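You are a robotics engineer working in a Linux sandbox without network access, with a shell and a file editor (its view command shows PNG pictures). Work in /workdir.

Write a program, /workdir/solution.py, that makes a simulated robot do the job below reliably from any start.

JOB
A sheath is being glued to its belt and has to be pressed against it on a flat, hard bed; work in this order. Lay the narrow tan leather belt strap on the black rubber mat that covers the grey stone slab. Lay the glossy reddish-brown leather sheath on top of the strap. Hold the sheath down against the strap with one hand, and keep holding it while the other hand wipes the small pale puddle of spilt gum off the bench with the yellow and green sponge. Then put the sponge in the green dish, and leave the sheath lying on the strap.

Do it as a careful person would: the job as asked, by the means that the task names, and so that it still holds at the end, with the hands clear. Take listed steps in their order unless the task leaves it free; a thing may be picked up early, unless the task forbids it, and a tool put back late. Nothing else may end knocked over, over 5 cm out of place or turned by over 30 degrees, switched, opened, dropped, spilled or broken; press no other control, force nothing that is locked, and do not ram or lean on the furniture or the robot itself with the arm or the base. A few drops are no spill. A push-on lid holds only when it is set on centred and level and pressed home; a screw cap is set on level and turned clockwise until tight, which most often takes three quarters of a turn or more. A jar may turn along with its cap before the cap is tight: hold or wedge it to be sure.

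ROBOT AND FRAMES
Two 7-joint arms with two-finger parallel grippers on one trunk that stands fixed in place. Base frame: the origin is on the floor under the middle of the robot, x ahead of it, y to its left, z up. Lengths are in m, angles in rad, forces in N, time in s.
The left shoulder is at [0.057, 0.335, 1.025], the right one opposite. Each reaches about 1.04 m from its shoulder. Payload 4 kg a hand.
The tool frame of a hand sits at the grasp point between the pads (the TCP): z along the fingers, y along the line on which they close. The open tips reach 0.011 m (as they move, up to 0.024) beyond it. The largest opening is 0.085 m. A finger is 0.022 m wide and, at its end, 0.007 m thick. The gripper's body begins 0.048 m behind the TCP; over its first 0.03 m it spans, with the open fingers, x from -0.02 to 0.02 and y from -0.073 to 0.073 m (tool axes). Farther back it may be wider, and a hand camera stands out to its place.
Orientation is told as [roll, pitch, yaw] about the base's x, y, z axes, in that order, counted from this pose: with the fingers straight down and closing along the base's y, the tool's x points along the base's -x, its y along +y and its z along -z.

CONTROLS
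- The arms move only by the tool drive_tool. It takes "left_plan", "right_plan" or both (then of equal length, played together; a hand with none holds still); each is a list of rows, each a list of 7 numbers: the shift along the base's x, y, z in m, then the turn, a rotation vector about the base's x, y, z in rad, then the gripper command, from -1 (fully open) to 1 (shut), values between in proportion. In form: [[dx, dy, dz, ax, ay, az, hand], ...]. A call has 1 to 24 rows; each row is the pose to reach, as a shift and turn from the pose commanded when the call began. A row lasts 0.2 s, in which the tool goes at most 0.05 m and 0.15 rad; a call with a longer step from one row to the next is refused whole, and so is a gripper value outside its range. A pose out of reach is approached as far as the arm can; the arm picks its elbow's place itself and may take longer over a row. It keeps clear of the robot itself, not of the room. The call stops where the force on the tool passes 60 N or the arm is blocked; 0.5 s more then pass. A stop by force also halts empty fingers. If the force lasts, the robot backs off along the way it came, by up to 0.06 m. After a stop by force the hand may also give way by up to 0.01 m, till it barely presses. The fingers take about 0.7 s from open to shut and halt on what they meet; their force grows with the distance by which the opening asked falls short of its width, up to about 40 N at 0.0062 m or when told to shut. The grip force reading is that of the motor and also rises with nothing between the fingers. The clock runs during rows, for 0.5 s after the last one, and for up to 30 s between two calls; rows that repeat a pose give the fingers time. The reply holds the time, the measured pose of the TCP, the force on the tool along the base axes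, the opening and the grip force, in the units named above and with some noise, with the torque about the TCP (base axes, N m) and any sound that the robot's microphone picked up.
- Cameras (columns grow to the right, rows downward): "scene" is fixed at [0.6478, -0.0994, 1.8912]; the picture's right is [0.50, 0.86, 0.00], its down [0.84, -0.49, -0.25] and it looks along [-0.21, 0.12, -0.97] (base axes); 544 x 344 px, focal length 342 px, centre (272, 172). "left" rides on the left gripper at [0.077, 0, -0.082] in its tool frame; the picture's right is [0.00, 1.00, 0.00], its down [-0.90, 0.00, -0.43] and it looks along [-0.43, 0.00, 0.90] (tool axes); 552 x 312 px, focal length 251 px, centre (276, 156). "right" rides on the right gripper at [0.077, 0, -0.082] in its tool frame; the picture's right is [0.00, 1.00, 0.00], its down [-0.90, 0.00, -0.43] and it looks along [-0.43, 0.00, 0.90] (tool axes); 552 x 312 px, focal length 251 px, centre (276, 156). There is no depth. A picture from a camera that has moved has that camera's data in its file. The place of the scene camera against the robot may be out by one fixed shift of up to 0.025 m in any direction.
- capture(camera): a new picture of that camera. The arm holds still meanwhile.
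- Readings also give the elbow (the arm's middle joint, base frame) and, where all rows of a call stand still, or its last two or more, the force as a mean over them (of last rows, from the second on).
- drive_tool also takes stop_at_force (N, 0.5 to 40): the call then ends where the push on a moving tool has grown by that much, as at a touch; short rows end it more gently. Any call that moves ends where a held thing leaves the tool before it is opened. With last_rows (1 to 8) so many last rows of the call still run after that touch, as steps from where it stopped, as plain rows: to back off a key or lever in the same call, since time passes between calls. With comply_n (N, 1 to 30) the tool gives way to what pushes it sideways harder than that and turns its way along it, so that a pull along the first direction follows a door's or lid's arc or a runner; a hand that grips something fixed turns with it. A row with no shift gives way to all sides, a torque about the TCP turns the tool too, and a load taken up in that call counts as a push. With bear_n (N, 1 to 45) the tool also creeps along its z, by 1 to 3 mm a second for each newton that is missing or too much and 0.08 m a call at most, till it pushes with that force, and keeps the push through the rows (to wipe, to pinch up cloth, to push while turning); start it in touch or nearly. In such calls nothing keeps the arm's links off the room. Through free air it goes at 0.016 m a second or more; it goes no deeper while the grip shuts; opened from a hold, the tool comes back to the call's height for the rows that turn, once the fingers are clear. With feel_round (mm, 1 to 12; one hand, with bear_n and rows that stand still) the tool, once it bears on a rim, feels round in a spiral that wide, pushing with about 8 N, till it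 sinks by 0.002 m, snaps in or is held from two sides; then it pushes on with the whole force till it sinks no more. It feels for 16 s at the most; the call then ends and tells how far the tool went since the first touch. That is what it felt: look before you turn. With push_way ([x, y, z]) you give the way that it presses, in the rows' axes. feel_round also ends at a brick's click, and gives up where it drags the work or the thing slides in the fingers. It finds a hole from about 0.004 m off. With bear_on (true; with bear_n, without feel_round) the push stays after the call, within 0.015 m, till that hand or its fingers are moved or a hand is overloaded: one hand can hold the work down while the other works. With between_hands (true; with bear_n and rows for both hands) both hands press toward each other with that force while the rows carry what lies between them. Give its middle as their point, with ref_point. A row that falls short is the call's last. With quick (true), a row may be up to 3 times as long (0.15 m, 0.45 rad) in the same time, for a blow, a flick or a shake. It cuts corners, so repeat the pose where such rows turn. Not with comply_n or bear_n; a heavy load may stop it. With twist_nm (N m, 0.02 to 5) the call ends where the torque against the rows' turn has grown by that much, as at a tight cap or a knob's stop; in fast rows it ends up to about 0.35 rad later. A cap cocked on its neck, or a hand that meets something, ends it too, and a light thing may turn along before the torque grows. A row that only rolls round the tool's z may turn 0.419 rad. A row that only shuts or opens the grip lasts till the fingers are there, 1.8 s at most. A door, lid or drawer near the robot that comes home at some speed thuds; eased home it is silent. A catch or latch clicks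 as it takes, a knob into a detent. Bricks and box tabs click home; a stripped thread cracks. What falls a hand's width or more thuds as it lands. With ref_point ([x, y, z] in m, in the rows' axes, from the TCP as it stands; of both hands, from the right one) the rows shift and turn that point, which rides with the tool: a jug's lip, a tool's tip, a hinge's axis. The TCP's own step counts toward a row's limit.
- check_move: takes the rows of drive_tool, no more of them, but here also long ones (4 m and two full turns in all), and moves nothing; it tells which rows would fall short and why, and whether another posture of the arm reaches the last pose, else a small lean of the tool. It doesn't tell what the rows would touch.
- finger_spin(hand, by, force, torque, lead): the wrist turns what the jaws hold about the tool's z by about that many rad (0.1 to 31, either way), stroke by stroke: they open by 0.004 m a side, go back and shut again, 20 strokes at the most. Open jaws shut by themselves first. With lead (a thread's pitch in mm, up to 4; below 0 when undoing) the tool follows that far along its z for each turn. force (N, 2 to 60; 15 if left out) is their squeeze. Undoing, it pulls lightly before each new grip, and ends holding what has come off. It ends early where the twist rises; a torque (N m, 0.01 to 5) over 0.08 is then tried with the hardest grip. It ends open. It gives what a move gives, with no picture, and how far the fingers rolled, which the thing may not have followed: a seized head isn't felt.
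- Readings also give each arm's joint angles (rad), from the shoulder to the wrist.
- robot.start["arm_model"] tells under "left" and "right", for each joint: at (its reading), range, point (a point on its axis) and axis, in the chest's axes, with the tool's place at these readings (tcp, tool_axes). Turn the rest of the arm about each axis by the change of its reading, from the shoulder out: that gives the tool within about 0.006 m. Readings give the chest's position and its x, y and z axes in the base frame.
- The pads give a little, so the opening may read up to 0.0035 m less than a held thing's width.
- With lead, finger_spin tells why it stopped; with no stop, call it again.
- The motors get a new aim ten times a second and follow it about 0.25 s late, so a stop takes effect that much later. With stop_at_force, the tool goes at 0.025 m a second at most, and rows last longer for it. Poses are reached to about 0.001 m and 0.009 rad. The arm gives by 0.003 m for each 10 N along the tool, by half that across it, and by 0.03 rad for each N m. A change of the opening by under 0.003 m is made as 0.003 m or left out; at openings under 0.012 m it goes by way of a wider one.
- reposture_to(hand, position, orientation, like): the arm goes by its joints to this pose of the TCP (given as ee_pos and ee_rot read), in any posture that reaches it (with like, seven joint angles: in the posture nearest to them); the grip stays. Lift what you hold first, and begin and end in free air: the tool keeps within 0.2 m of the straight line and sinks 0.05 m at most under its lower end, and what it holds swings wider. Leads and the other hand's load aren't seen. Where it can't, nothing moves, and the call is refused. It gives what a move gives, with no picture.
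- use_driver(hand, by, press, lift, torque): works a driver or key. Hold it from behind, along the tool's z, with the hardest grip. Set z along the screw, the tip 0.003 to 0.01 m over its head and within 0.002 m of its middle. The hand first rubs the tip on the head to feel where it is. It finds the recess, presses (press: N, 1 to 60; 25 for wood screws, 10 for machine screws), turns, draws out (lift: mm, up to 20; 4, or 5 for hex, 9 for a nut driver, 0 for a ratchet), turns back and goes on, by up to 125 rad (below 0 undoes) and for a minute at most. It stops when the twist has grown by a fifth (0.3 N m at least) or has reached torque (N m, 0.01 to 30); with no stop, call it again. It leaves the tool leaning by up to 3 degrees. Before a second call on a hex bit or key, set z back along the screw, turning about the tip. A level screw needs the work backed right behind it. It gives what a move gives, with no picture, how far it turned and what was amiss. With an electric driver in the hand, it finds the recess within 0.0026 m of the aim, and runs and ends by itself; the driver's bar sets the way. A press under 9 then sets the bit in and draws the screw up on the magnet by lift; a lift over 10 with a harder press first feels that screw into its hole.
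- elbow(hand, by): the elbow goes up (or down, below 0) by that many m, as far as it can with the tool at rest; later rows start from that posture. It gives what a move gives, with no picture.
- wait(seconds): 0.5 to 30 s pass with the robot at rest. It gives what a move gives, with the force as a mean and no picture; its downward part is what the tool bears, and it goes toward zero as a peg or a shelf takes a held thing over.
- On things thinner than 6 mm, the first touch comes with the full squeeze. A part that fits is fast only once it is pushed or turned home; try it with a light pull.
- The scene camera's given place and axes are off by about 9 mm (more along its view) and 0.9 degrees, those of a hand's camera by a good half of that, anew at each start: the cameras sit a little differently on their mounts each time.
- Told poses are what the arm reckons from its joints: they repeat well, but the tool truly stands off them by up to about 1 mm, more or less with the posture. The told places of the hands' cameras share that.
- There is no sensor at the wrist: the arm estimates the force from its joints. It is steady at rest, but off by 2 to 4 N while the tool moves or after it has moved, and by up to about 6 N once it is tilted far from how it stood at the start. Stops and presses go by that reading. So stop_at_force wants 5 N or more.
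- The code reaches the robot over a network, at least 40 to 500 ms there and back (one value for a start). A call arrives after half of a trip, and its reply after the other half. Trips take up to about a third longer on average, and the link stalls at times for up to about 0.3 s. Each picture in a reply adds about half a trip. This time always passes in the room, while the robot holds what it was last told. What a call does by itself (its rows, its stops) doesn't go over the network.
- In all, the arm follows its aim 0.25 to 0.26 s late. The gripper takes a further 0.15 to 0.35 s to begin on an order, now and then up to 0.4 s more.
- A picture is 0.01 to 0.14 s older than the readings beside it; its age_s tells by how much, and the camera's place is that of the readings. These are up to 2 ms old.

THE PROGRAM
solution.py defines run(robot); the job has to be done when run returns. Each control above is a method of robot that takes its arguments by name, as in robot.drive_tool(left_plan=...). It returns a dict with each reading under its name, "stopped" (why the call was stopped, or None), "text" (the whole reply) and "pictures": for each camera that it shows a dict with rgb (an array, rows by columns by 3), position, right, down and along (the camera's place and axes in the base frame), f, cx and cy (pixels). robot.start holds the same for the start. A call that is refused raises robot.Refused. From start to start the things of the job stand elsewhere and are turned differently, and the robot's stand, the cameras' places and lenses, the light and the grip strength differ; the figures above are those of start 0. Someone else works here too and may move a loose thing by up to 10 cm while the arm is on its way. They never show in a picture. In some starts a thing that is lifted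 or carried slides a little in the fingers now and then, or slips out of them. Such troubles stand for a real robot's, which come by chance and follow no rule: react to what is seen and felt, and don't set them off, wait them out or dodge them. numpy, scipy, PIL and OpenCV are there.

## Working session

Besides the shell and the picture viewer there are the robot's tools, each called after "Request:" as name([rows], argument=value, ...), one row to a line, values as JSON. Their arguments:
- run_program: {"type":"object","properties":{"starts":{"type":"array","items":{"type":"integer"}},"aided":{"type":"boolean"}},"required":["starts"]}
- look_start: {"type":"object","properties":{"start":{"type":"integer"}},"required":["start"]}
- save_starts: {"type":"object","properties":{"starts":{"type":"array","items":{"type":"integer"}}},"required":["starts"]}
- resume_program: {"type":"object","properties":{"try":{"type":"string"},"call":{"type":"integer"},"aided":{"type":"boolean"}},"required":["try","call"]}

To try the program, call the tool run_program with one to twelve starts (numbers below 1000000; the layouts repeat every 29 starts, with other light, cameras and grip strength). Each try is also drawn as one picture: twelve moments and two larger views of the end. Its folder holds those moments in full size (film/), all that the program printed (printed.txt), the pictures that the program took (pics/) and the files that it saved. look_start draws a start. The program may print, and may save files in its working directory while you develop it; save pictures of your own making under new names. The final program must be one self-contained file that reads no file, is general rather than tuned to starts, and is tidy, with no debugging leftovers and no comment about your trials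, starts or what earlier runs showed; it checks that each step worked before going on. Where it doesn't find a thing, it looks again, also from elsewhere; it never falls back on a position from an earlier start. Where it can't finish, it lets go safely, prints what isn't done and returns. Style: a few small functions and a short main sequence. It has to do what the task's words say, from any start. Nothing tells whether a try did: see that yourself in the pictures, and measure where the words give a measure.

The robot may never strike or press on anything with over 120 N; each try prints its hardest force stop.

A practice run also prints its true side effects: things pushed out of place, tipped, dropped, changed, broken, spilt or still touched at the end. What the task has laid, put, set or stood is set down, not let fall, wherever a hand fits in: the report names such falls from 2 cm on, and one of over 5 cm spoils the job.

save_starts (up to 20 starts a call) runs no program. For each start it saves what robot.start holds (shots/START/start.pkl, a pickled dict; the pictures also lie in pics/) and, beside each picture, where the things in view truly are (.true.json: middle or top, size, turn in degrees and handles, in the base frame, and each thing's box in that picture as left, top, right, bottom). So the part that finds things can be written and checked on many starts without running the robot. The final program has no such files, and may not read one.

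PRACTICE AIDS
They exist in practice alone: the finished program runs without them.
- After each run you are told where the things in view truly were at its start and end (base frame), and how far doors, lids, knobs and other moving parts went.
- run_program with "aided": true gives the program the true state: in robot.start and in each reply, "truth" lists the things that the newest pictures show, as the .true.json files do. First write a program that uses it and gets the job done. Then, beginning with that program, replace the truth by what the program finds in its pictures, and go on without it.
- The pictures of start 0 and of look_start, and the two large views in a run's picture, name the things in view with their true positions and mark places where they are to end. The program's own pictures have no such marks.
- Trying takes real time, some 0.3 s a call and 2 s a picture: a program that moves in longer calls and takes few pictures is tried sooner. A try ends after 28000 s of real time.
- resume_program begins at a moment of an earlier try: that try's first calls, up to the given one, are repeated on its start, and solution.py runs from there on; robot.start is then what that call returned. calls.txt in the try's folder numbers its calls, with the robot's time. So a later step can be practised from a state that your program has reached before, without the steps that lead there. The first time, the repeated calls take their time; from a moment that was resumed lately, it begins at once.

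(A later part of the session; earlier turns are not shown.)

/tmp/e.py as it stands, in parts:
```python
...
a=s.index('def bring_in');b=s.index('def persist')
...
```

View /workdir/view/b.png

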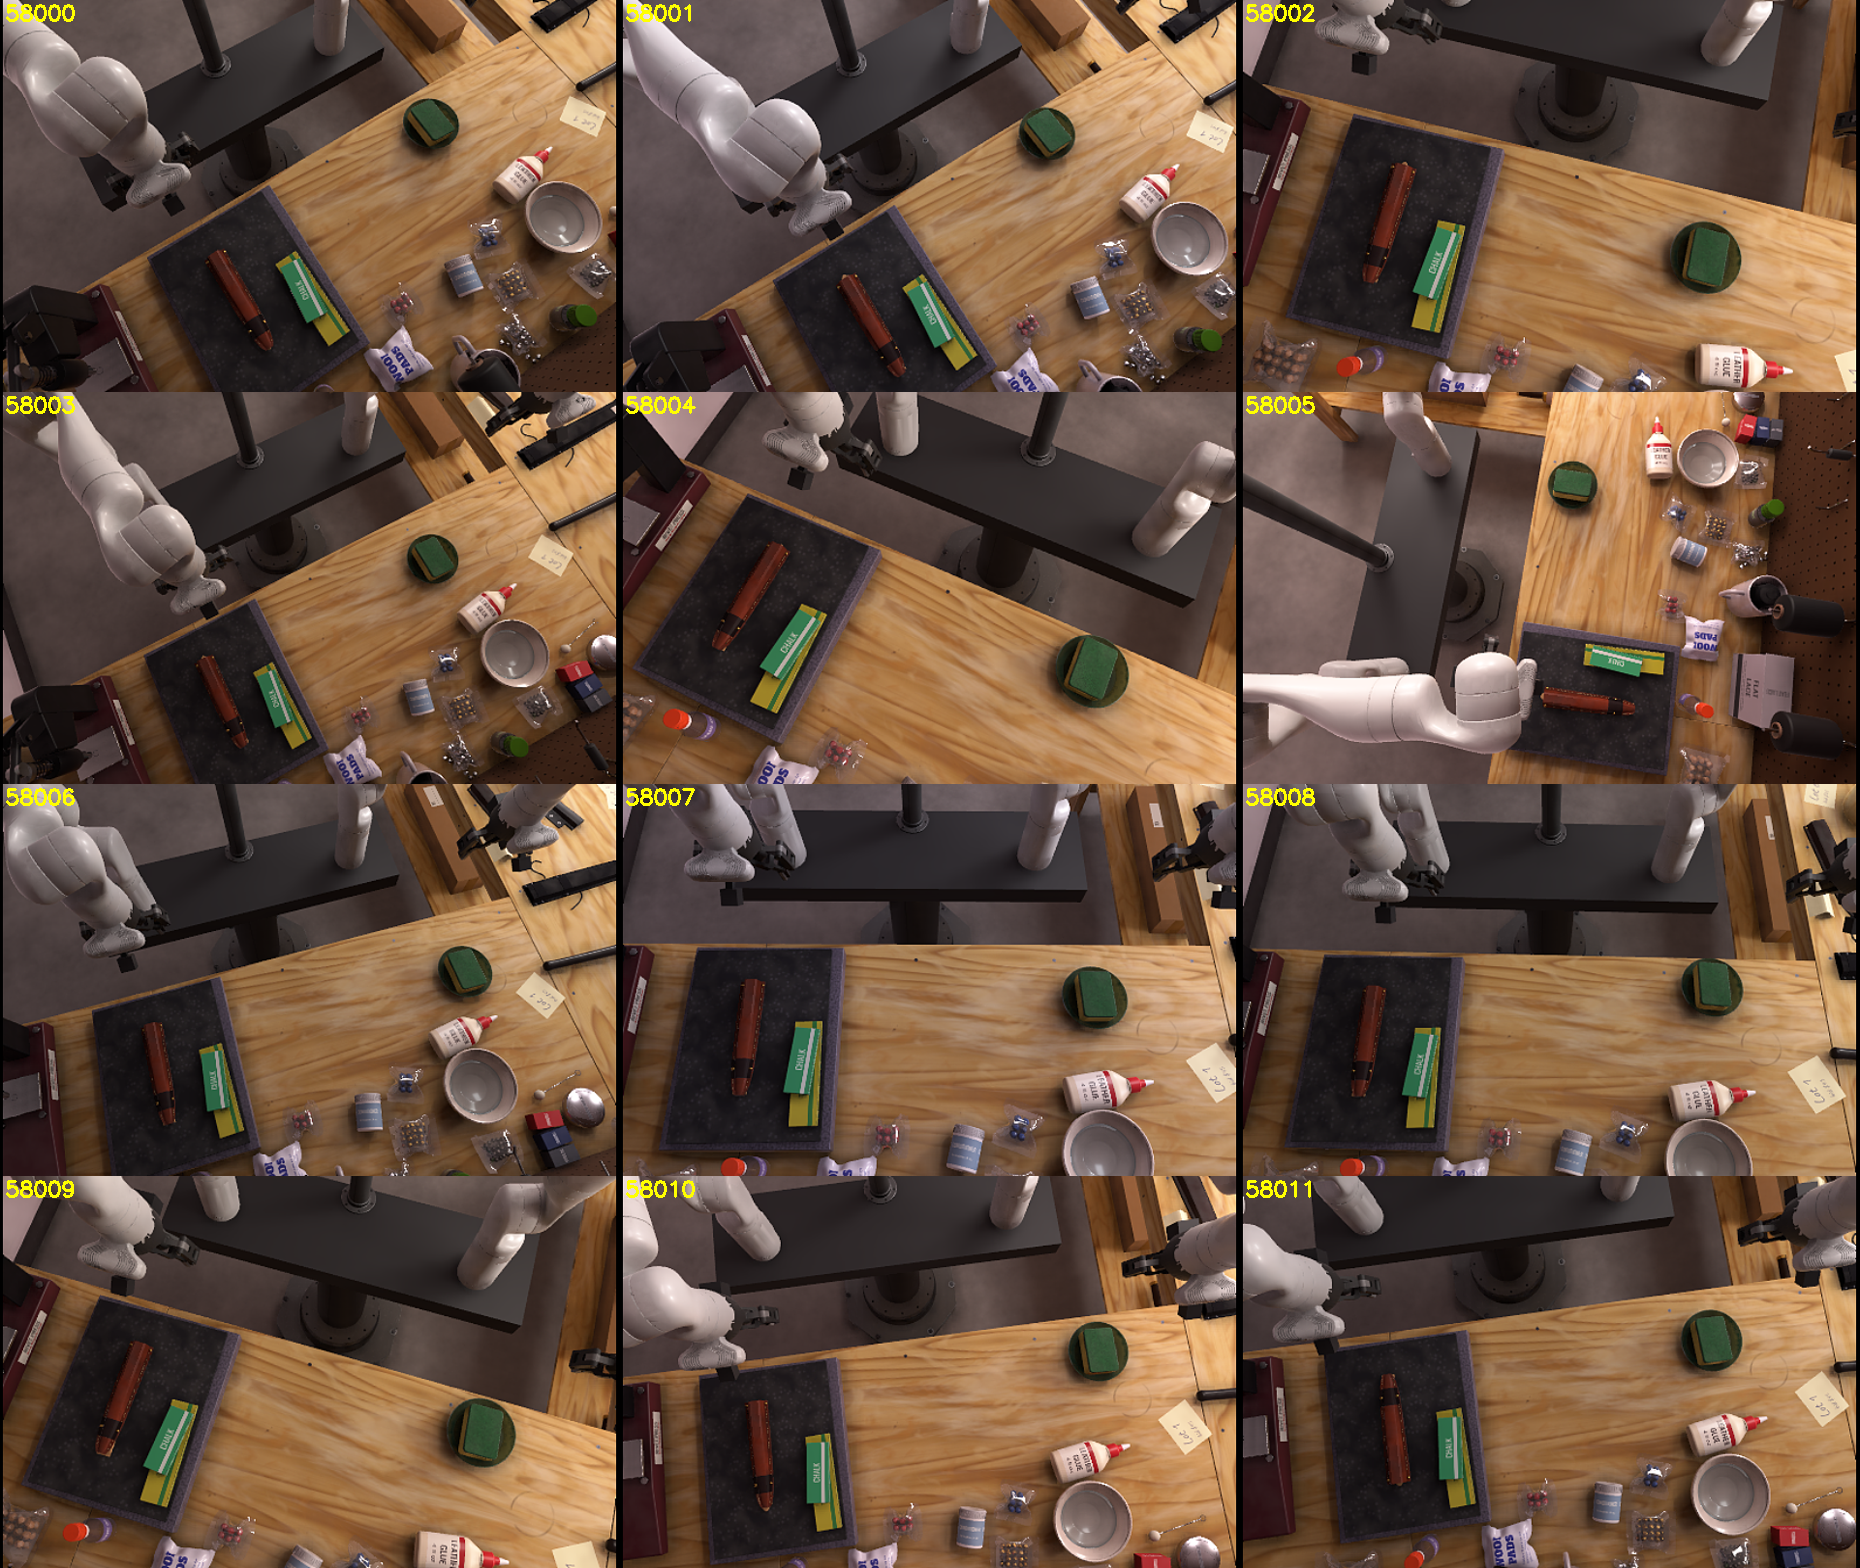

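Request:
run_program(starts=[58012,58013,58014,58015,58016,58017,58018,58019,58020,58021,58022,58023])

```text
start 58012: the program ran to its end; ended at 157 s after 90 calls; force stops 0; side effects: none; picture: runs/034_start58012/film.png
truly, at the start (base frame, m): leather strap middle [0.559, 0.01, 0.912], turned 180.0 degrees; pounding mat middle [0.622, -0.335, 0.948], turned -179.0 degrees; russet sheath middle [0.56, 0.08, 0.919], turned 180.0 degrees; sponge middle [0.677, -0.063, 0.926]; green dish middle [0.459, 0.326, 0.922], turned 86.0 degrees; pack of chalk middle [0.665, -0.239, 0.963], turned 175.0 degrees; granite slab middle [0.625, -0.33, 0.927], turned 180.0 degrees; pack of tracing film middle [0.685, -0.232, 0.955], turned -178.0 degrees
truly, at the end (base frame, m): pounding mat middle [0.623, -0.335, 0.948], turned -179.0 degrees; russet sheath middle [0.615, -0.346, 0.964], turned -180.0 degrees; sponge middle [0.459, 0.322, 0.936]; green dish middle [0.459, 0.326, 0.922], turned 86.0 degrees; yellow note middle [0.246, 0.63, 0.92], its own corners [[0.295, 0.66, 0.91], [0.195, 0.657, 0.91], [0.197, 0.599, 0.91], [0.297, 0.602, 0.91]], 87% lying open; pack of chalk middle [0.666, -0.239, 0.963], turned 175.0 degrees; granite slab middle [0.625, -0.33, 0.927], turned 180.0 degrees; pack of tracing film middle [0.686, -0.232, 0.955], turned -178.0 degrees; leg cord middle [0.47, 0.762, 0.912]; yellow note middle [0.675, 0.551, 0.911], its own corners [[0.698, 0.606, 0.91], [0.617, 0.563, 0.911], [0.653, 0.496, 0.91], [0.734, 0.539, 0.91]], 100% lying open; long sheath middle [0.17, 0.685, 0.921], turned -169.0 degrees; glue bottle middle [0.711, 0.334, 0.929], turned -171.0 degrees; press ram middle [0.59, -0.635, 1.123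], slid to 0.0 (shut 0.0, open 0.023); nylon sheath middle [0.412, 0.847, 0.921], turned -88.0 degrees
truly, parts that move: press ram slides from 0 (shut) to 23 (open) mm: 0 at the start, 0 to 0 on the way, 0 at the end; press lever turns from 0 (shut) to 26 (open) degrees: -0 at the start, -0 to -0 on the way, -0 at the end

start 58013: the program ran to its end; ended at 146 s after 90 calls; force stops 0; side effects: none; picture: runs/034_start58013/film.png
truly, at the start (base frame, m): leather strap middle [0.559, 0.11, 0.912], turned 180.0 degrees; pounding mat middle [0.622, -0.235, 0.948], turned -179.0 degrees; russet sheath middle [0.487, 0.212, 0.919], turned -2.0 degrees; sponge middle [0.689, 0.048, 0.926]; green dish middle [0.509, 0.359, 0.922], turned 8.0 degrees; pack of chalk middle [0.665, -0.139, 0.963], turned 175.0 degrees; granite slab middle [0.625, -0.23, 0.927], turned 180.0 degrees; pack of tracing film middle [0.685, -0.132, 0.955], turned -178.0 degrees; orange cap middle [0.852, -0.21, 1.047], turned -165.0 degrees; glue bottle middle [0.711, 0.434, 0.929], turned -171.0 degrees
truly, at the end (base frame, m): pounding mat middle [0.623, -0.235, 0.948], turned -179.0 degrees; russet sheath middle [0.616, -0.26, 0.964], turned 0.0 degrees; sponge middle [0.51, 0.357, 0.936]; green dish middle [0.509, 0.359, 0.922], turned 8.0 degrees; granite slab middle [0.625, -0.23, 0.927], turned 180.0 degrees; pack of chalk middle [0.666, -0.139, 0.963], turned 175.0 degrees; pack of tracing film middle [0.686, -0.132, 0.955], turned -178.0 degrees; glue bottle middle [0.711, 0.434, 0.929], turned -171.0 degrees; yellow note middle [0.676, 0.651, 0.911], its own corners [[0.698, 0.706, 0.91], [0.617, 0.663, 0.911], [0.653, 0.596, 0.91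], [0.734, 0.639, 0.91]], 100% lying open
truly, parts that move: press ram slides from 0 (shut) to 23 (open) mm: 0 at the start, 0 to 0 on the way, 0 at the end; lace box lid turns from 0 (shut) to 140 (open) degrees: -0 at the start, -0 to -0 on the way, -0 at the end

start 58014: the program ran to its end; ended at 162 s after 91 calls; force stops 0; side effects: none; picture: runs/034_start58014/film.png
truly, at the start (base frame, m): leather strap middle [0.609, 0.06, 0.912], turned 180.0 degrees; pounding mat middle [0.672, -0.285, 0.948], turned -179.0 degrees; russet sheath middle [0.61, 0.13, 0.919], turned 180.0 degrees; sponge middle [0.739, -0.014, 0.926]; green dish middle [0.558, 0.392, 0.922], turned 82.0 degrees; pack of chalk middle [0.715, -0.189, 0.963], turned 175.0 degrees; granite slab middle [0.675, -0.28, 0.927], turned 180.0 degrees; pack of tracing film middle [0.735, -0.182, 0.955], turned -178.0 degrees; glue bottle middle [0.761, 0.384, 0.929], turned -171.0 degrees
truly, at the end (base frame, m): pounding mat middle [0.672, -0.285, 0.948], turned -179.0 degrees; russet sheath middle [0.654, -0.297, 0.964], turned -180.0 degrees; sponge middle [0.56, 0.389, 0.936]; green dish middle [0.558, 0.392, 0.922], turned 82.0 degrees; granite slab middle [0.675, -0.28, 0.927], turned 180.0 degrees; pack of chalk middle [0.715, -0.189, 0.963], turned 175.0 degrees; pack of tracing film middle [0.735, -0.182, 0.955], turned -178.0 degrees; yellow note middle [0.726, 0.601, 0.911], its own corners [[0.748, 0.656, 0.91], [0.667, 0.613, 0.911], [0.703, 0.546, 0.91], [0.784, 0.589, 0.91]], 100% lying open
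truly, parts that move: press ram slides from 0 (shut) to 23 (open) mm: 0 at the start, 0 to 0 on the way, 0 at the end

start 58015: the program ran to its end; ended at 194 s after 107 calls; force stops 0; side effects: none; picture: runs/034_start58015/film.png
truly, at the start (base frame, m): leather strap middle [0.559, 0.06, 0.912], turned 180.0 degrees; pounding mat middle [0.622, -0.285, 0.948], turned -179.0 degrees; russet sheath middle [0.507, 0.199, 0.919], turned 151.0 degrees; sponge middle [0.704, 0.033, 0.926]; green dish middle [0.495, 0.384, 0.922], turned 47.0 degrees; pack of chalk middle [0.665, -0.189, 0.963], turned 175.0 degrees; granite slab middle [0.625, -0.28, 0.927], turned 180.0 degrees; pack of tracing film middle [0.685, -0.182, 0.955], turned -178.0 degrees
truly, at the end (base frame, m): pounding mat middle [0.623, -0.285, 0.948], turned -179.0 degrees; russet sheath middle [0.621, -0.302, 0.964], turned -179.0 degrees; sponge middle [0.497, 0.381, 0.936]; green dish middle [0.495, 0.384, 0.922], turned 47.0 degrees; granite slab middle [0.625, -0.28, 0.927], turned 180.0 degrees; yellow note middle [0.246, 0.68, 0.92], its own corners [[0.295, 0.71, 0.91], [0.195, 0.707, 0.91], [0.197, 0.649, 0.91], [0.297, 0.652, 0.91]], 87% lying open; pack of chalk middle [0.666, -0.189, 0.963], turned 175.0 degrees; pack of tracing film middle [0.686, -0.182, 0.955], turned -178.0 degrees; press ram middle [0.59, -0.585, 1.123], slid to 0.0 (shut 0.0, open 0.023); yellow note middle [0.676, 0.601, 0.911], its own corners [[0.698, 0.656, 0.91], [0.617, 0.613, 0.911], [0.653, 0.546, 0.91], [0.734, 0.589, 0.91]], 100% lying open; glue bottle middle [0.711, 0.384, 0.929], turned -171.0 degrees; long sheath middle [0.17, 0.735, 0.921], turned -169.0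 degrees
truly, parts that move: press ram slides from 0 (shut) to 23 (open) mm: 0 at the start, 0 to 0 on the way, 0 at the end

start 58016: the program ran to its end; ended at 209 s after 114 calls; force stops 0; side effects: none; picture: runs/034_start58016/film.png
truly, at the start (base frame, m): leather strap middle [0.559, 0.11, 0.912], turned 180.0 degrees; pounding mat middle [0.622, -0.235, 0.948], turned -179.0 degrees; russet sheath middle [0.606, 0.257, 0.919], turned -79.0 degrees; sponge middle [0.646, -0.002, 0.926]; green dish middle [0.495, 0.481, 0.922], turned 33.0 degrees; pack of chalk middle [0.665, -0.139, 0.963], turned 175.0 degrees; granite slab middle [0.625, -0.23, 0.927], turned 180.0 degrees; pack of tracing film middle [0.685, -0.132, 0.955], turned -178.0 degrees; bag of red beads middle [0.794, 0.018, 0.926]
truly, at the end (base frame, m): leather strap middle [0.612, -0.247, 0.953], turned -180.0 degrees; pounding mat middle [0.623, -0.235, 0.948], turned -179.0 degrees; russet sheath middle [0.608, -0.247, 0.964], turned 0.0 degrees; sponge middle [0.496, 0.48, 0.936]; green dish middle [0.495, 0.481, 0.922], turned 33.0 degrees; granite slab middle [0.625, -0.23, 0.927], turned 180.0 degrees; pack of chalk middle [0.666, -0.139, 0.963], turned 175.0 degrees; pack of tracing film middle [0.686, -0.132, 0.955], turned -178.0 degrees; glue bottle middle [0.711, 0.434, 0.929], turned -171.0 degrees; leg cord middle [0.347, 0.804, 0.912]; yellow note middle [0.676, 0.651, 0.911], its own corners [[0.698, 0.706, 0.91], [0.617, 0.663, 0.911], [0.653, 0.596, 0.91], [0.734, 0.639, 0.91]], 100% lying open; long sheath middle [0.17, 0.785, 0.921], turned -169.0 degrees
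truly, parts that move: press ram slides from 0 (shut) to 23 (open) mm: 0 at the start, 0 to 0 on the way, 0 at the end

start 58017: the program ran to its end; ended at 191 s after 115 calls; force stops 0; side effects: leather strap was let fall 2 cm into its place; picture: runs/034_start58017/film.png
truly, at the start (base frame, m): leather strap middle [0.609, 0.11, 0.912], turned 180.0 degrees; pounding mat middle [0.672, -0.235, 0.948], turned -179.0 degrees; russet sheath middle [0.56, 0.168, 0.919], turned -175.0 degrees; sponge middle [0.694, 0.013, 0.926]; green dish middle [0.534, 0.487, 0.922], turned 141.0 degrees; granite slab middle [0.675, -0.23, 0.927], turned 180.0 degrees; pack of chalk middle [0.715, -0.139, 0.963], turned 175.0 degrees; pack of tracing film middle [0.735, -0.132, 0.955], turned -178.0 degrees; press ram middle [0.64, -0.535, 1.123], slid to 0.0 (shut 0.0, open 0.023)
truly, at the end (base frame, m): pounding mat middle [0.673, -0.235, 0.948], turned -179.0 degrees; russet sheath middle [0.663, -0.248, 0.964], turned -180.0 degrees; sponge middle [0.535, 0.484, 0.937]; green dish middle [0.534, 0.487, 0.922], turned 141.0 degrees; yellow note middle [0.296, 0.73, 0.92], its own corners [[0.345, 0.76, 0.91], [0.245, 0.757, 0.91], [0.247, 0.699, 0.91], [0.347, 0.702, 0.91]], 87% lying open; granite slab middle [0.675, -0.23, 0.927], turned 180.0 degrees; press ram middle [0.64, -0.535, 1.123], slid to 0.0 (shut 0.0, open 0.023); pack of chalk middle [0.716, -0.139, 0.963], turned 175.0 degrees; leg cord middle [0.397, 0.804, 0.912]; pack of tracing film middle [0.736, -0.132, 0.955], turned -178.0 degrees; long sheath middle [0.22, 0.785, 0.921], turned -169.0 degrees; glue bottle middle [0.761, 0.434, 0.929], turned -171.0 degrees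; yellow note middle [0.726, 0.651, 0.911], its own corners [[0.748, 0.706, 0.91], [0.667, 0.663, 0.911], [0.703, 0.596, 0.91], [0.784, 0.639, 0.91]], 100% lying open
truly, parts that move: press ram slides from 0 (shut) to 23 (open) mm: 0 at the start, 0 to 0 on the way, 0 at the end
trying again: the strap has slipped from the fingers

start 58018: the program ran to its end; ended at 230 s after 116 calls; force stops 0; side effects: none; picture: runs/034_start58018/film.png
truly, at the start (base frame, m): leather strap middle [0.559, 0.11, 0.912], turned 180.0 degrees; pounding mat middle [0.622, -0.235, 0.948], turned -179.0 degrees; russet sheath middle [0.56, 0.18, 0.919], turned 180.0 degrees; sponge middle [0.68, 0.008, 0.926]; green dish middle [0.559, 0.415, 0.922], turned 97.0 degrees; pack of chalk middle [0.665, -0.139, 0.963], turned 175.0 degrees; granite slab middle [0.625, -0.23, 0.927], turned 180.0 degrees; pack of tracing film middle [0.685, -0.132, 0.955], turned -178.0 degrees; glue bottle middle [0.711, 0.434, 0.929], turned -171.0 degrees; orange cap middle [0.852, -0.21, 1.047], turned -165.0 degrees; bag of red beads middle [0.794, 0.018, 0.926]
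truly, at the end (base frame, m): pounding mat middle [0.623, -0.235, 0.948], turned -179.0 degrees; russet sheath middle [0.617, -0.25, 0.964], turned -179.0 degrees; sponge middle [0.561, 0.413, 0.935]; green dish middle [0.559, 0.415, 0.922], turned 97.0 degrees; granite slab middle [0.625, -0.23, 0.927], turned 180.0 degrees; pack of chalk middle [0.666, -0.139, 0.963], turned 175.0 degrees; yellow note middle [0.246, 0.73, 0.92], its own corners [[0.295, 0.76, 0.91], [0.195, 0.757, 0.91], [0.197, 0.699, 0.91], [0.297, 0.702, 0.91]], 87% lying open; pack of tracing film middle [0.686, -0.132, 0.955], turned -178.0 degrees; glue bottle middle [0.711, 0.434, 0.929], turned -171.0 degrees; yellow note middle [0.676, 0.651, 0.911], its own corners [[0.698, 0.706, 0.91], [0.617, 0.663, 0.911], [0.653, 0.596, 0.91], [0.734, 0.639, 0.91]], 100% lying open; long sheath middle [0.17, 0.785, 0.921], turned -169.0 degrees
truly, parts that move: press ram slides from 0 (shut) to 23 (open) mm: 0 at the start, 0 to 0 on the way, 0 at the end; lace box lid turns from 0 (shut) to 140 (open) degrees: -0 at the start, -0 to -0 on the way, -0 at the end
trying again: the strap has slipped from the fingers

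start 58019: the program ran to its end; ended at 207 s after 125 calls; force stops 0; side effects: leather strap was let fall 3 cm into its place; picture: runs/034_start58019/film.png
truly, at the start (base frame, m): leather strap middle [0.559, 0.11, 0.912], turned 180.0 degrees; pounding mat middle [0.622, -0.235, 0.948], turned -179.0 degrees; russet sheath middle [0.582, 0.268, 0.919], turned -11.0 degrees; sponge middle [0.632, 0.008, 0.926]; green dish middle [0.559, 0.418, 0.922], turned 108.0 degrees; pack of chalk middle [0.665, -0.139, 0.963], turned 175.0 degrees; granite slab middle [0.625, -0.23, 0.927], turned 180.0 degrees; pack of tracing film middle [0.685, -0.132, 0.955], turned -178.0 degrees; glue bottle middle [0.711, 0.434, 0.929], turned -171.0 degrees
truly, at the end (base frame, m): leather strap middle [0.557, -0.037, 0.937], turned -91.0 degrees; pounding mat middle [0.622, -0.235, 0.948], turned -179.0 degrees; russet sheath middle [0.582, 0.268, 0.919], turned -11.0 degrees; sponge middle [0.638, 0.004, 0.926]; green dish middle [0.559, 0.418, 0.922], turned 108.0 degrees; granite slab middle [0.625, -0.23, 0.927], turned 180.0 degrees; press ram middle [0.59, -0.535, 1.123], slid to 0.0 (shut 0.0, open 0.023); pack of chalk middle [0.665, -0.139, 0.963], turned 175.0 degrees; pack of tracing film middle [0.685, -0.132, 0.955], turned -178.0 degrees; glue bottle middle [0.711, 0.434, 0.929], turned -171.0 degrees; leg cord middle [0.347, 0.804, 0.912]; yellow note middle [0.676, 0.651, 0.911], its own corners [[0.698, 0.706, 0.91], [0.617, 0.663, 0.911], [0.653, 0.596, 0.91], [0.734, 0.639, 0.91]], 100% lying open; long sheath middle [0.17, 0.785, 0.921], turned -169.0 degrees
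truly, parts that move: press ram slides from 0 (shut) to 23 (open) mm: 0 at the start, 0 to 0 on the way, 0 at the end; press lever turns from 0 (shut) to 26 (open) degrees: -0 at the start, -0 to -0 on the way, -0 at the end; lace box lid turns from 0 (shut) to 140 (open) degrees: -0 at the start, -0 to -0 on the way, -0 at the end
trying again: the strap has slipped from the fingers
trying again: the fingers have missed the strap
trying again: the strap has slipped from the fingers
stopped, as the strap is not to be found; not done: lay the strap on the mat, lay the sheath on the strap, hold the sheath down, wipe up the gum, put the sponge in the dish, leave the sheath on the strap

start 58020: the program ran to its end; ended at 217 s after 117 calls; force stops 0; side effects: none; picture: runs/034_start58020/film.png
truly, at the start (base frame, m): leather strap middle [0.609, 0.11, 0.912], turned 180.0 degrees; pounding mat middle [0.672, -0.235, 0.948], turned -179.0 degrees; russet sheath middle [0.61, 0.18, 0.919], turned 180.0 degrees; sponge middle [0.755, 0.025, 0.926]; green dish middle [0.537, 0.358, 0.922], turned 135.0 degrees; pack of chalk middle [0.715, -0.139, 0.963], turned 175.0 degrees; granite slab middle [0.675, -0.23, 0.927], turned 180.0 degrees; pack of tracing film middle [0.735, -0.132, 0.955], turned -178.0 degrees
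truly, at the end (base frame, m): pounding mat middle [0.672, -0.235, 0.948], turned -179.0 degrees; russet sheath middle [0.672, -0.252, 0.964], turned -180.0 degrees; sponge middle [0.539, 0.355, 0.936]; green dish middle [0.537, 0.358, 0.922], turned 135.0 degrees; granite slab middle [0.675, -0.23, 0.927], turned 180.0 degrees; pack of chalk middle [0.715, -0.139, 0.963], turned 175.0 degrees; pack of tracing film middle [0.735, -0.132, 0.955], turned -178.0 degrees; glue bottle middle [0.761, 0.434, 0.929], turned -171.0 degrees; yellow note middle [0.726, 0.651, 0.911], its own corners [[0.748, 0.706, 0.91], [0.667, 0.663, 0.911], [0.703, 0.596, 0.91], [0.784, 0.639, 0.91]], 100% lying open
truly, parts that move: lace box lid turns from 0 (shut) to 140 (open) degrees: -0 at the start, -0 to -0 on the way, -0 at the end; press ram slides from 0 (shut) to 23 (open) mm: 0 at the start, 0 to 0 on the way, 0 at the end
trying again: the sheath is out of the right hand's reach

start 58021: the program ran to its end; ended at 150 s after 91 calls; force stops 0; side effects: none; picture: runs/034_start58021/film.png
truly, at the start (base frame, m): leather strap middle [0.582, 0.132, 0.912], turned -162.0 degrees; pounding mat middle [0.622, -0.285, 0.948], turned -179.0 degrees; russet sheath middle [0.51, 0.222, 0.919], turned 1.0 degrees; sponge middle [0.685, 0.004, 0.926]; green dish middle [0.547, 0.375, 0.922], turned -29.0 degrees; pack of chalk middle [0.665, -0.189, 0.963], turned 175.0 degrees; pack of tracing film middle [0.685, -0.182, 0.955], turned -178.0 degrees; granite slab middle [0.625, -0.28, 0.927], turned 180.0 degrees; glue bottle middle [0.711, 0.384, 0.929], turned -171.0 degrees; bag of red beads middle [0.794, -0.032, 0.926]; bag of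 blue beads middle [0.78, 0.209, 0.93]; orange cap middle [0.852, -0.26, 1.047], turned -165.0 degrees
truly, at the end (base frame, m): pounding mat middle [0.622, -0.285, 0.948], turned -179.0 degrees; russet sheath middle [0.612, -0.302, 0.964], turned 1.0 degrees; sponge middle [0.548, 0.371, 0.936]; green dish middle [0.547, 0.375, 0.922], turned -29.0 degrees; granite slab middle [0.625, -0.28, 0.927], turned 180.0 degrees; yellow note middle [0.246, 0.68, 0.92], its own corners [[0.295, 0.71, 0.91], [0.195, 0.707, 0.91], [0.197, 0.649, 0.91], [0.297, 0.652, 0.91]], 87% lying open; pack of chalk middle [0.665, -0.189, 0.963], turned 175.0 degrees; pack of tracing film middle [0.685, -0.182, 0.955], turned -178.0 degrees; yellow note middle [0.676, 0.601, 0.911], its own corners [[0.698, 0.656, 0.91], [0.617, 0.613, 0.911], [0.653, 0.546, 0.91], [0.734, 0.589, 0.91]], 100% lying open; glue bottle middle [0.711, 0.384, 0.929], turned -171.0 degrees; long sheath middle [0.17, 0.735, 0.921], turned -169.0 degrees
truly, parts that move: press ram slides from 0 (shut) to 23 (open) mm: 0 at the start, 0 to 0 on the way, 0 at the end

start 58022: the program ran to its end; ended at 162 s after 91 calls; force stops 0; side effects: none; picture: runs/034_start58022/film.png
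truly, at the start (base frame, m): leather strap middle [0.609, 0.06, 0.912], turned 180.0 degrees; pounding mat middle [0.672, -0.285, 0.948], turned -179.0 degrees; russet sheath middle [0.61, 0.13, 0.919], turned 180.0 degrees; sponge middle [0.687, -0.01, 0.926]; green dish middle [0.561, 0.266, 0.922], turned 111.0 degrees; pack of chalk middle [0.715, -0.189, 0.963], turned 175.0 degrees; granite slab middle [0.675, -0.28, 0.927], turned 180.0 degrees; pack of tracing film middle [0.735, -0.182, 0.955], turned -178.0 degrees
truly, at the end (base frame, m): pounding mat middle [0.672, -0.285, 0.948], turned -179.0 degrees; russet sheath middle [0.668, -0.298, 0.964], turned -180.0 degrees; sponge middle [0.561, 0.263, 0.936]; green dish middle [0.561, 0.266, 0.922], turned 111.0 degrees; granite slab middle [0.675, -0.28, 0.927], turned 180.0 degrees; pack of chalk middle [0.715, -0.189, 0.963], turned 175.0 degrees; pack of tracing film middle [0.735, -0.182, 0.955], turned -178.0 degrees; press ram middle [0.64, -0.585, 1.123], slid to 0.0 (shut 0.0, open 0.023); yellow note middle [0.726, 0.601, 0.911], its own corners [[0.748, 0.656, 0.91], [0.667, 0.613, 0.911], [0.703, 0.546, 0.91], [0.784, 0.589, 0.91]], 100% lying open
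truly, parts that move: press ram slides from 0 (shut) to 23 (open) mm: 0 at the start, 0 to 0 on the way, 0 at the end

start 58023: the program ran to its end; ended at 191 s after 118 calls; force stops 0; side effects: none; picture: runs/034_start58023/film.png
truly, at the start (base frame, m): leather strap middle [0.609, 0.06, 0.912], turned 180.0 degrees; pounding mat middle [0.672, -0.285, 0.948], turned -179.0 degrees; russet sheath middle [0.61, 0.13, 0.919], turned 180.0 degrees; sponge middle [0.748, -0.027, 0.926]; green dish middle [0.578, 0.323, 0.922], turned -25.0 degrees; granite slab middle [0.675, -0.28, 0.927], turned 180.0 degrees; pack of chalk middle [0.715, -0.189, 0.963], turned 175.0 degrees; pack of tracing film middle [0.735, -0.182, 0.955], turned -178.0 degrees
truly, at the end (base frame, m): pounding mat middle [0.672, -0.285, 0.948], turned -179.0 degrees; russet sheath middle [0.666, -0.306, 0.964], turned -180.0 degrees; sponge middle [0.579, 0.322, 0.936]; green dish middle [0.578, 0.323, 0.922], turned -25.0 degrees; yellow note middle [0.296, 0.68, 0.92], its own corners [[0.345, 0.71, 0.91], [0.245, 0.707, 0.91], [0.247, 0.649, 0.91], [0.347, 0.652, 0.91]], 87% lying open; granite slab middle [0.675, -0.28, 0.927], turned 180.0 degrees; pack of chalk middle [0.715, -0.189, 0.963], turned 175.0 degrees; pack of tracing film middle [0.735, -0.182, 0.955], turned -178.0 degrees; press ram middle [0.64, -0.585, 1.123], slid to 0.0 (shut 0.0, open 0.023); yellow note middle [0.726, 0.601, 0.911], its own corners [[0.748, 0.656, 0.91], [0.667, 0.613, 0.911], [0.703, 0.546, 0.91], [0.784, 0.589, 0.91]], 100% lying open
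truly, parts that move: press ram slides from 0 (shut) to 23 (open) mm: 0 at the start, 0 to 0 on the way, 0 at the end; press lever turns from 0 (shut) to 26 (open) degrees: -0 at the start, -0 to -0 on the way, -0 at the end; right tool case latch turns from 0 (shut) to 80 (open) degrees: 0 at the start, 0 to 0 on the way, 0 at the end; lace box lid turns from 0 (shut) to 140 (open) degrees: -0 at the start, -0 to -0 on the way, -0 at the end
trying again: the strap has slipped from the fingers
trying again: the sheath has slipped from the fingers
```

View /workdir/runs/034_start58019/film.png

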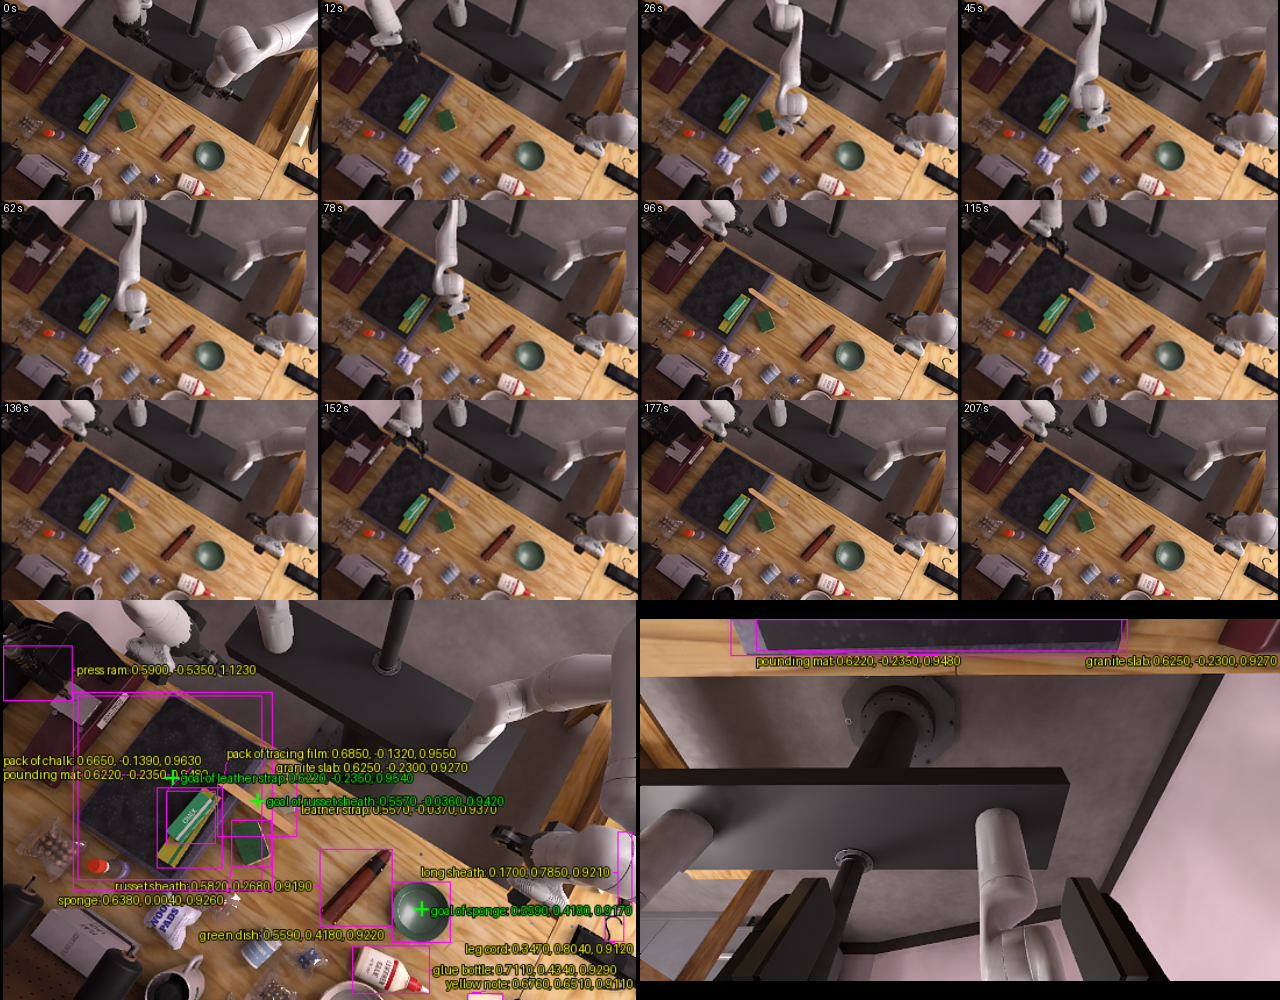

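```bash
cd /workdir && cut -c1-230 runs/034_start58019/calls.txt; ls runs/034_start58019/pics | grep png | tr '\n' ' '; ls tools; cat build.sh
```

```text
1 5.1 s drive_tool
2 6.5 s drive_tool
3 6.7 s capture
4 12.2 s drive_tool
5 14.0 s drive_tool
6 14.2 s capture
7 14.6 s capture
8 18.0 s drive_tool
9 18.2 s capture
10 20.6 s drive_tool
11 20.7 s capture
12 22.0 s drive_tool
13 26.0 s drive_tool
14 26.9 s drive_tool
15 27.0 s capture
16 28.9 s drive_tool
17 30.4 s drive_tool
18 32.7 s drive_tool
19 34.3 s drive_tool
20 35.6 s drive_tool
21 36.4 s drive_tool
22 39.5 s drive_tool
23 39.7 s capture
24 42.3 s drive_tool
25 42.5 s capture
26 44.8 s drive_tool
27 44.9 s capture
28 46.4 s drive_tool
29 47.9 s drive_tool
30 48.0 s capture
31 50.2 s drive_tool
32 50.4 s capture
33 51.6 s drive_tool
34 55.4 s drive_tool
35 57.2 s drive_tool
36 58.1 s drive_tool
37 58.2 s capture
38 60.4 s drive_tool
39 61.8 s drive_tool
40 63.7 s drive_tool
41 65.7 s drive_tool
42 66.9 s drive_tool
43 67.8 s drive_tool
44 68.8 s drive_tool
45 70.4 s drive_tool
46 70.5 s capture
47 72.6 s drive_tool
48 72.8 s capture
49 74.1 s drive_tool
50 78.3 s drive_tool
51 79.2 s drive_tool
52 79.3 s capture
53 81.5 s drive_tool
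54 82.9 s drive_tool
55 85.7 s drive_tool
56 87.3 s drive_tool
57 88.6 s drive_tool
58 89.4 s drive_tool
59 91.8 s drive_tool
60 92.0 s capture
61 95.5 s drive_tool
62 95.6 s capture
63 100.6 s drive_tool
64 100.7 s capture
65 104.2 s drive_tool
66 104.3 s capture
67 108.0 s drive_tool
68 108.2 s capture
69 111.8 s drive_tool
70 111.9 s capture
71 114.7 s drive_tool
72 114.8 s capture
73 117.0 s drive_tool
74 117.1 s capture
75 121.2 s drive_tool
76 121.3 s capture
77 125.0 s drive_tool
78 125.1 s capture
79 127.6 s drive_tool
80 127.7 s capture
81 129.1 s drive_tool
82 130.9 s drive_tool
83 131.1 s capture
84 135.7 s drive_tool
85 135.8 s capture
86 140.5 s drive_tool
87 140.7 s capture
88 142.9 s drive_tool
89 143.0 s capture
90 146.4 s drive_tool
91 146.6 s capture
92 148.6 s drive_tool
93 148.7 s capture
94 151.5 s drive_tool
95 151.6 s capture
96 153.7 s drive_tool
97 153.8 s capture
98 158.1 s drive_tool
99 158.3 s capture
100 162.7 s drive_tool
101 162.8 s capture
102 166.5 s drive_tool
103 166.6 s capture
104 170.0 s drive_tool
105 170.2 s capture
106 172.3 s drive_tool
107 172.4 s capture
108 177.1 s drive_tool
109 177.2 s capture
110 182.6 s drive_tool
111 182.7 s capture
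112 187.0 s drive_tool
113 187.1 s capture
114 189.2 s drive_tool
115 189.3 s capture
116 192.1 s drive_tool
117 192.3 s capture
118 195.1 s drive_tool
119 195.3 s capture
120 199.7 s drive_tool
121 199.8 s capture
122 201.7 s drive_tool
123 201.8 s capture
124 203.1 s drive_tool
125 206.9 s drive_tool
000_left.png 000_right.png 000_scene.png 004_scene.png 008_right.png 009_scene.png 011_right.png 014_right.png 019_right.png 029_right.png 031_right.png 034_right.png 037_right.png 040_right.png 046_right.png 057_right.png 060_right.png 065_right.png 075_right.png 077_scene.png 079_right.png 082_right.png 085_right.png 087_right.png 090_right.png 092_right.png 095_right.png 097_right.png 100_right.png 103_right.png 106_scene.png 108_right.png 110_right.png 113_right.png 115_right.png 118_right.png 120_right.png 122_right.png 125_right.png 127_right.png 129_right.png 132_right.png 134_scene.png 136_right.png 139_right.png 141_right.png 143_right.png 145_right.png 148_right.png 150_right.png common.py
edit.py
endsheet.py
f.sh
gumsheet.py
j.sh
lg.sh
motion.py
rg.py
sheet.py
sum.py
t1.py
t2.py
t3.py
t4.py
t5.py
t6.py
t7.py
t8.py
t9.py
tab.py
#!/bin/bash
cd /workdir; cat src/a_see.py src/b_move.py src/c_job.py > solution.py
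[ "$1" = final ] || cat src/z_debug.py "${@:2}" >> solution.py
python3 -c "import ast;ast.parse(open('solution.py').read())"; wc -l solution.py
```

```bash
cd /workdir && sed -n 295,450p solution.py
```

```text
    return np.r_[pose[:2], z, pose[3:]]


class Hand:
    """One arm with its gripper and camera."""

    def __init__(self, robot, side, readings):
        self.robot, self.side, self.readings = robot, side, readings
        self.sign = 1 if side == "left" else -1
        self.shoulder = np.array([0.06, 0.334 * self.sign, 1.025])
        self.gap = WIDE
        self.load = None  # the kind of thing held
        self.last = STRAP  # the kind of thing that the fingers last closed on
        self.hang = 0.0  # how far its underside is below the TCP
        self.ahead = 0.0  # how far its middle is ahead of the TCP
        self.misses = 0  # grasps that have failed in a row
        self.wood = wood_colour(robot.start["pictures"][side])
        self.contrast, self.mount = fit_mount(robot.start["pictures"][side], WIDE)

    def read(self, name):
        return np.array(self.readings[f"{self.side}_{name}"])

    def pose(self):
        turn = Rotation.from_euler("xyz", self.read("ee_rot")) * Rotation.from_euler("z", np.pi)
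        heading, pitch, roll = turn.as_euler("ZYX")
        lowest = -np.pi - 0.5 * self.sign  # the wrist's range is centred on the arm's direction
        return np.r_[self.read("ee_pos"), lowest + (heading - lowest) % (2 * np.pi), -pitch, roll]

    def facing(self, spot):
        """The spot's heading or its reverse: the one that points away from the shoulder."""
        away = np.arctan2(*(spot.xy - self.shoulder[:2])[::-1])
        return away + (spot.heading - away + np.pi / 2) % np.pi - np.pi / 2

    def stretch(self, pose):
        """From the shoulder to the wrist at that pose."""
        return pose[:3] - 0.31 * axes(pose)[:, 2] - self.shoulder

    def reaches(self, pose):
        return np.linalg.norm(self.stretch(pose)) < ARM_SPAN

    def within_reach(self, pose):
        """The pose, drawn toward the shoulder as far as needed."""
        while not self.reaches(pose):
            pose = pose - np.r_[0.01 * self.stretch(pose)[:2], 0, 0, 0, 0]
        return pose

    def drive(self, path, **options):
        """Play a list of poses. Tells whether a touch that was asked for has ended it."""
        for first in range(0, len(path), 22):
            now = path[first - 1] if first else self.pose()
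            rows = [[*(pose[:3] - now[:3]), *Rotation.from_matrix(axes(pose) @ axes(now).T).as_rotvec(),
                     1 - 2 * self.gap / WIDE] for pose in path[first:first + 22]]
            self.readings.update(self.robot.drive_tool(**{f"{self.side}_plan": np.array(rows).tolist()}, **options))
            stopped = self.readings["stopped"]
            if self.load and not self.grips(self.load):
                name, self.load = self.load.name, None
                raise Retry(f"the {name} has slipped from the fingers")
            if stopped and "stop_at_force" in options and "as was asked" in stopped:
                return True
            if stopped:
                raise Retry(stopped)
        if np.linalg.norm(self.pose()[:3] - path[-1][:3]) > 0.025:
            raise Retry(f"the {self.side} hand has fallen short")
        return False

    def go(self, *poses, step=0.04, **options):
        """Move through the poses along straight lines, by at most step in a row."""
        path = [self.pose()]
        for pose in poses:
            change = pose - path[-1]
            rows = max(np.linalg.norm(change[:3]) / step, np.linalg.norm(change[3:], 1) / 0.13)
            path += list(np.linspace(path[-1], pose, int(rows) + 2)[1:])
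        return self.drive(path[1:], **options)

    def set_gap(self, gap):
        self.gap = gap
        self.drive([self.pose()] * 2)

    def grips(self, kind):
        return self.read("grasp_force") > 3 and abs(self.read("finger_gap") - GRIPS[kind].held) < 0.009

    def grasp(self, kind):
        """Close the fingers. Tells whether they hold that kind of thing."""
        self.set_gap(GRIPS[kind].shut)
        self.last, self.load = kind, kind if self.grips(kind) else None
        return self.load is kind

    def rise(self, z):
        pose = self.pose()
        if pose[2] < z - 0.005:
            self.go(self.within_reach(at_height(pose, z)), step=0.02)

    def lower(self, pose, past):
        """Sink gently to the pose and that far past it, or to a touch. Gives the height above the pose."""
        for _ in range(2):
            touched = self.go(at_height(pose, pose[2] - past), step=0.004, stop_at_force=7)
            if not touched or self.pose()[2] < pose[2] + 0.004:
                break
        return self.pose()[2] - pose[2]

    def twist(self):
        """How far the upper arm is twisted. With much twist, the first joint may swing round to its end."""
        return abs(self.read("joint angles")[2])

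    def park(self):
        """Draw the hand back from the bench, and there untwist the arm."""
        self.rise(1.06)
        self.go(np.array([0.39, 0.48 if self.side == "left" else -0.25, 1.15, 0, -0.2, 0]))
        if self.twist() > 0.8:
            place = {"position": self.read("ee_pos").tolist(), "orientation": self.read("ee_rot").tolist()}
            like = self.read("joint angles") * [0, 0, 0, 1, 0, 1, 1]
            with suppress(self.robot.Refused):
                self.readings.update(self.robot.reposture_to(hand=self.side, like=like.tolist(), **place))

    def look(self):
        self.readings.update(self.robot.capture(camera=self.side))
        picture, gap, load = self.readings["pictures"][self.side], self.read("finger_gap"), []
        if self.load:
            length, width, height = np.array(self.load[1:4]) + [0.03, 0.015, 0.006]
            corners = box((self.ahead - length / 2, self.ahead + length / 2), (0, width / 2), (-self.hang, height - self.hang))
            load = [corners @ axes([0, 0, 0, 0, self.pose()[4], 0])]
        elif gap > 0.04:
            self.contrast, self.mount = max(fit_mount(picture, gap), (self.contrast, self.mount), key=lambda fit: fit[0])
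        eye = self.read("ee_pos") + axes(self.pose()) @ (CAMERA_PLACE + self.mount @ CAMERA_AXES)
        self.view = View(picture, self.wood, eye, hand_mask(picture, self.mount, gap, load))
        return self.view


# ---------------------------------------------------------------- handling things

def guesses(hand, spots, kind):
    """Places to look for a thing: where it last was, where the scene camera shows it, then all along the bench."""
    if kind in spots:
        yield spots[kind]
        if not hand.load:
            hand.park()
    picture = hand.robot.capture(camera="scene")["pictures"]["scene"]
    spot = find(View(picture, wood_colour(picture), picture["position"]), kind, np.array([0.55, 0.05]), 0.55, spots.get(SLAB))
    if spot:
        yield spot
    for y, x in product((0.1, 0.35, -0.05) if hand.side == "left" else (0.0, -0.25, 0.22), (0.52, 0.68)):
        yield Spot(np.array([x, y]), 0.0, BENCH)


def look_down(hand, spot, height=0.19):
    """Take a picture from above a spot, past the load, or from as near as the arm reaches."""
    heading, lean = hand.facing(spot), hand.pose()[4] if hand.load else 0.42
    hand.rise(BED + 0.06)
    if hand.twist() > 1.2 and not hand.load:
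        hand.park()
    hand.gap = hand.gap if hand.load else WIDE
    x, y = spot.xy - 0.05 * along(heading) + (0.1 * across(heading) if hand.load else 0)
    y = max(y, hand.readings["right_ee_pos"][1] + 0.22) if hand.side == "left" else y
    hand.go(hand.within_reach(np.array([x, y, spot.level + height, heading, lean, 0])))
    return hand.look()
```

```bash
cd /workdir && cat tools/sheet.py | head -30; python3 - <<'E'
import cv2,numpy as np
d='runs/034_start58019/pics/'
fs=['029_right','031_right','034_right','037_right','040_right','046_right','057_right','060_right','065_right','075_right','077_scene','079_right','082_right','085_right','087_right']
ims=[]
for f in fs:
    im=cv2.resize(cv2.imread(d+f+'.png'),(552,312));cv2.putText(im,f,(5,20),0,.7,(0,255,255),2);ims.append(im)
cv2.imwrite('view/a.png',np.vstack([np.hstack(ims[i:i+3]) for i in range(0,15,3)]))
E
```

```text
import sys,cv2,numpy as np
def sheet(files,out,cols=3,scale=1.0,labels=None):
    ims=[]
    for i,f in enumerate(files):
        im=cv2.imread(f) if isinstance(f,str) else f.copy()
        if scale!=1: im=cv2.resize(im,None,fx=scale,fy=scale,interpolation=cv2.INTER_CUBIC)
        cv2.putText(im,str(labels[i] if labels else (f[-28:] if isinstance(f,str) else i)),(4,14),cv2.FONT_HERSHEY_SIMPLEX,0.5,(0,255,255),1)
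        ims.append(im)
    h=max(i.shape[0] for i in ims);w=max(i.shape[1] for i in ims)
    rows=(len(ims)+cols-1)//cols
    S=np.zeros((rows*h,cols*w,3),np.uint8)
    for k,i in enumerate(ims):
        S[(k//cols)*h:(k//cols)*h+i.shape[0],(k%cols)*w:(k%cols)*w+i.shape[1]]=i
    cv2.imwrite(out,S)
if __name__=='__main__':
    sheet(sys.argv[4:],sys.argv[1],int(sys.argv[2]),float(sys.argv[3]))
```

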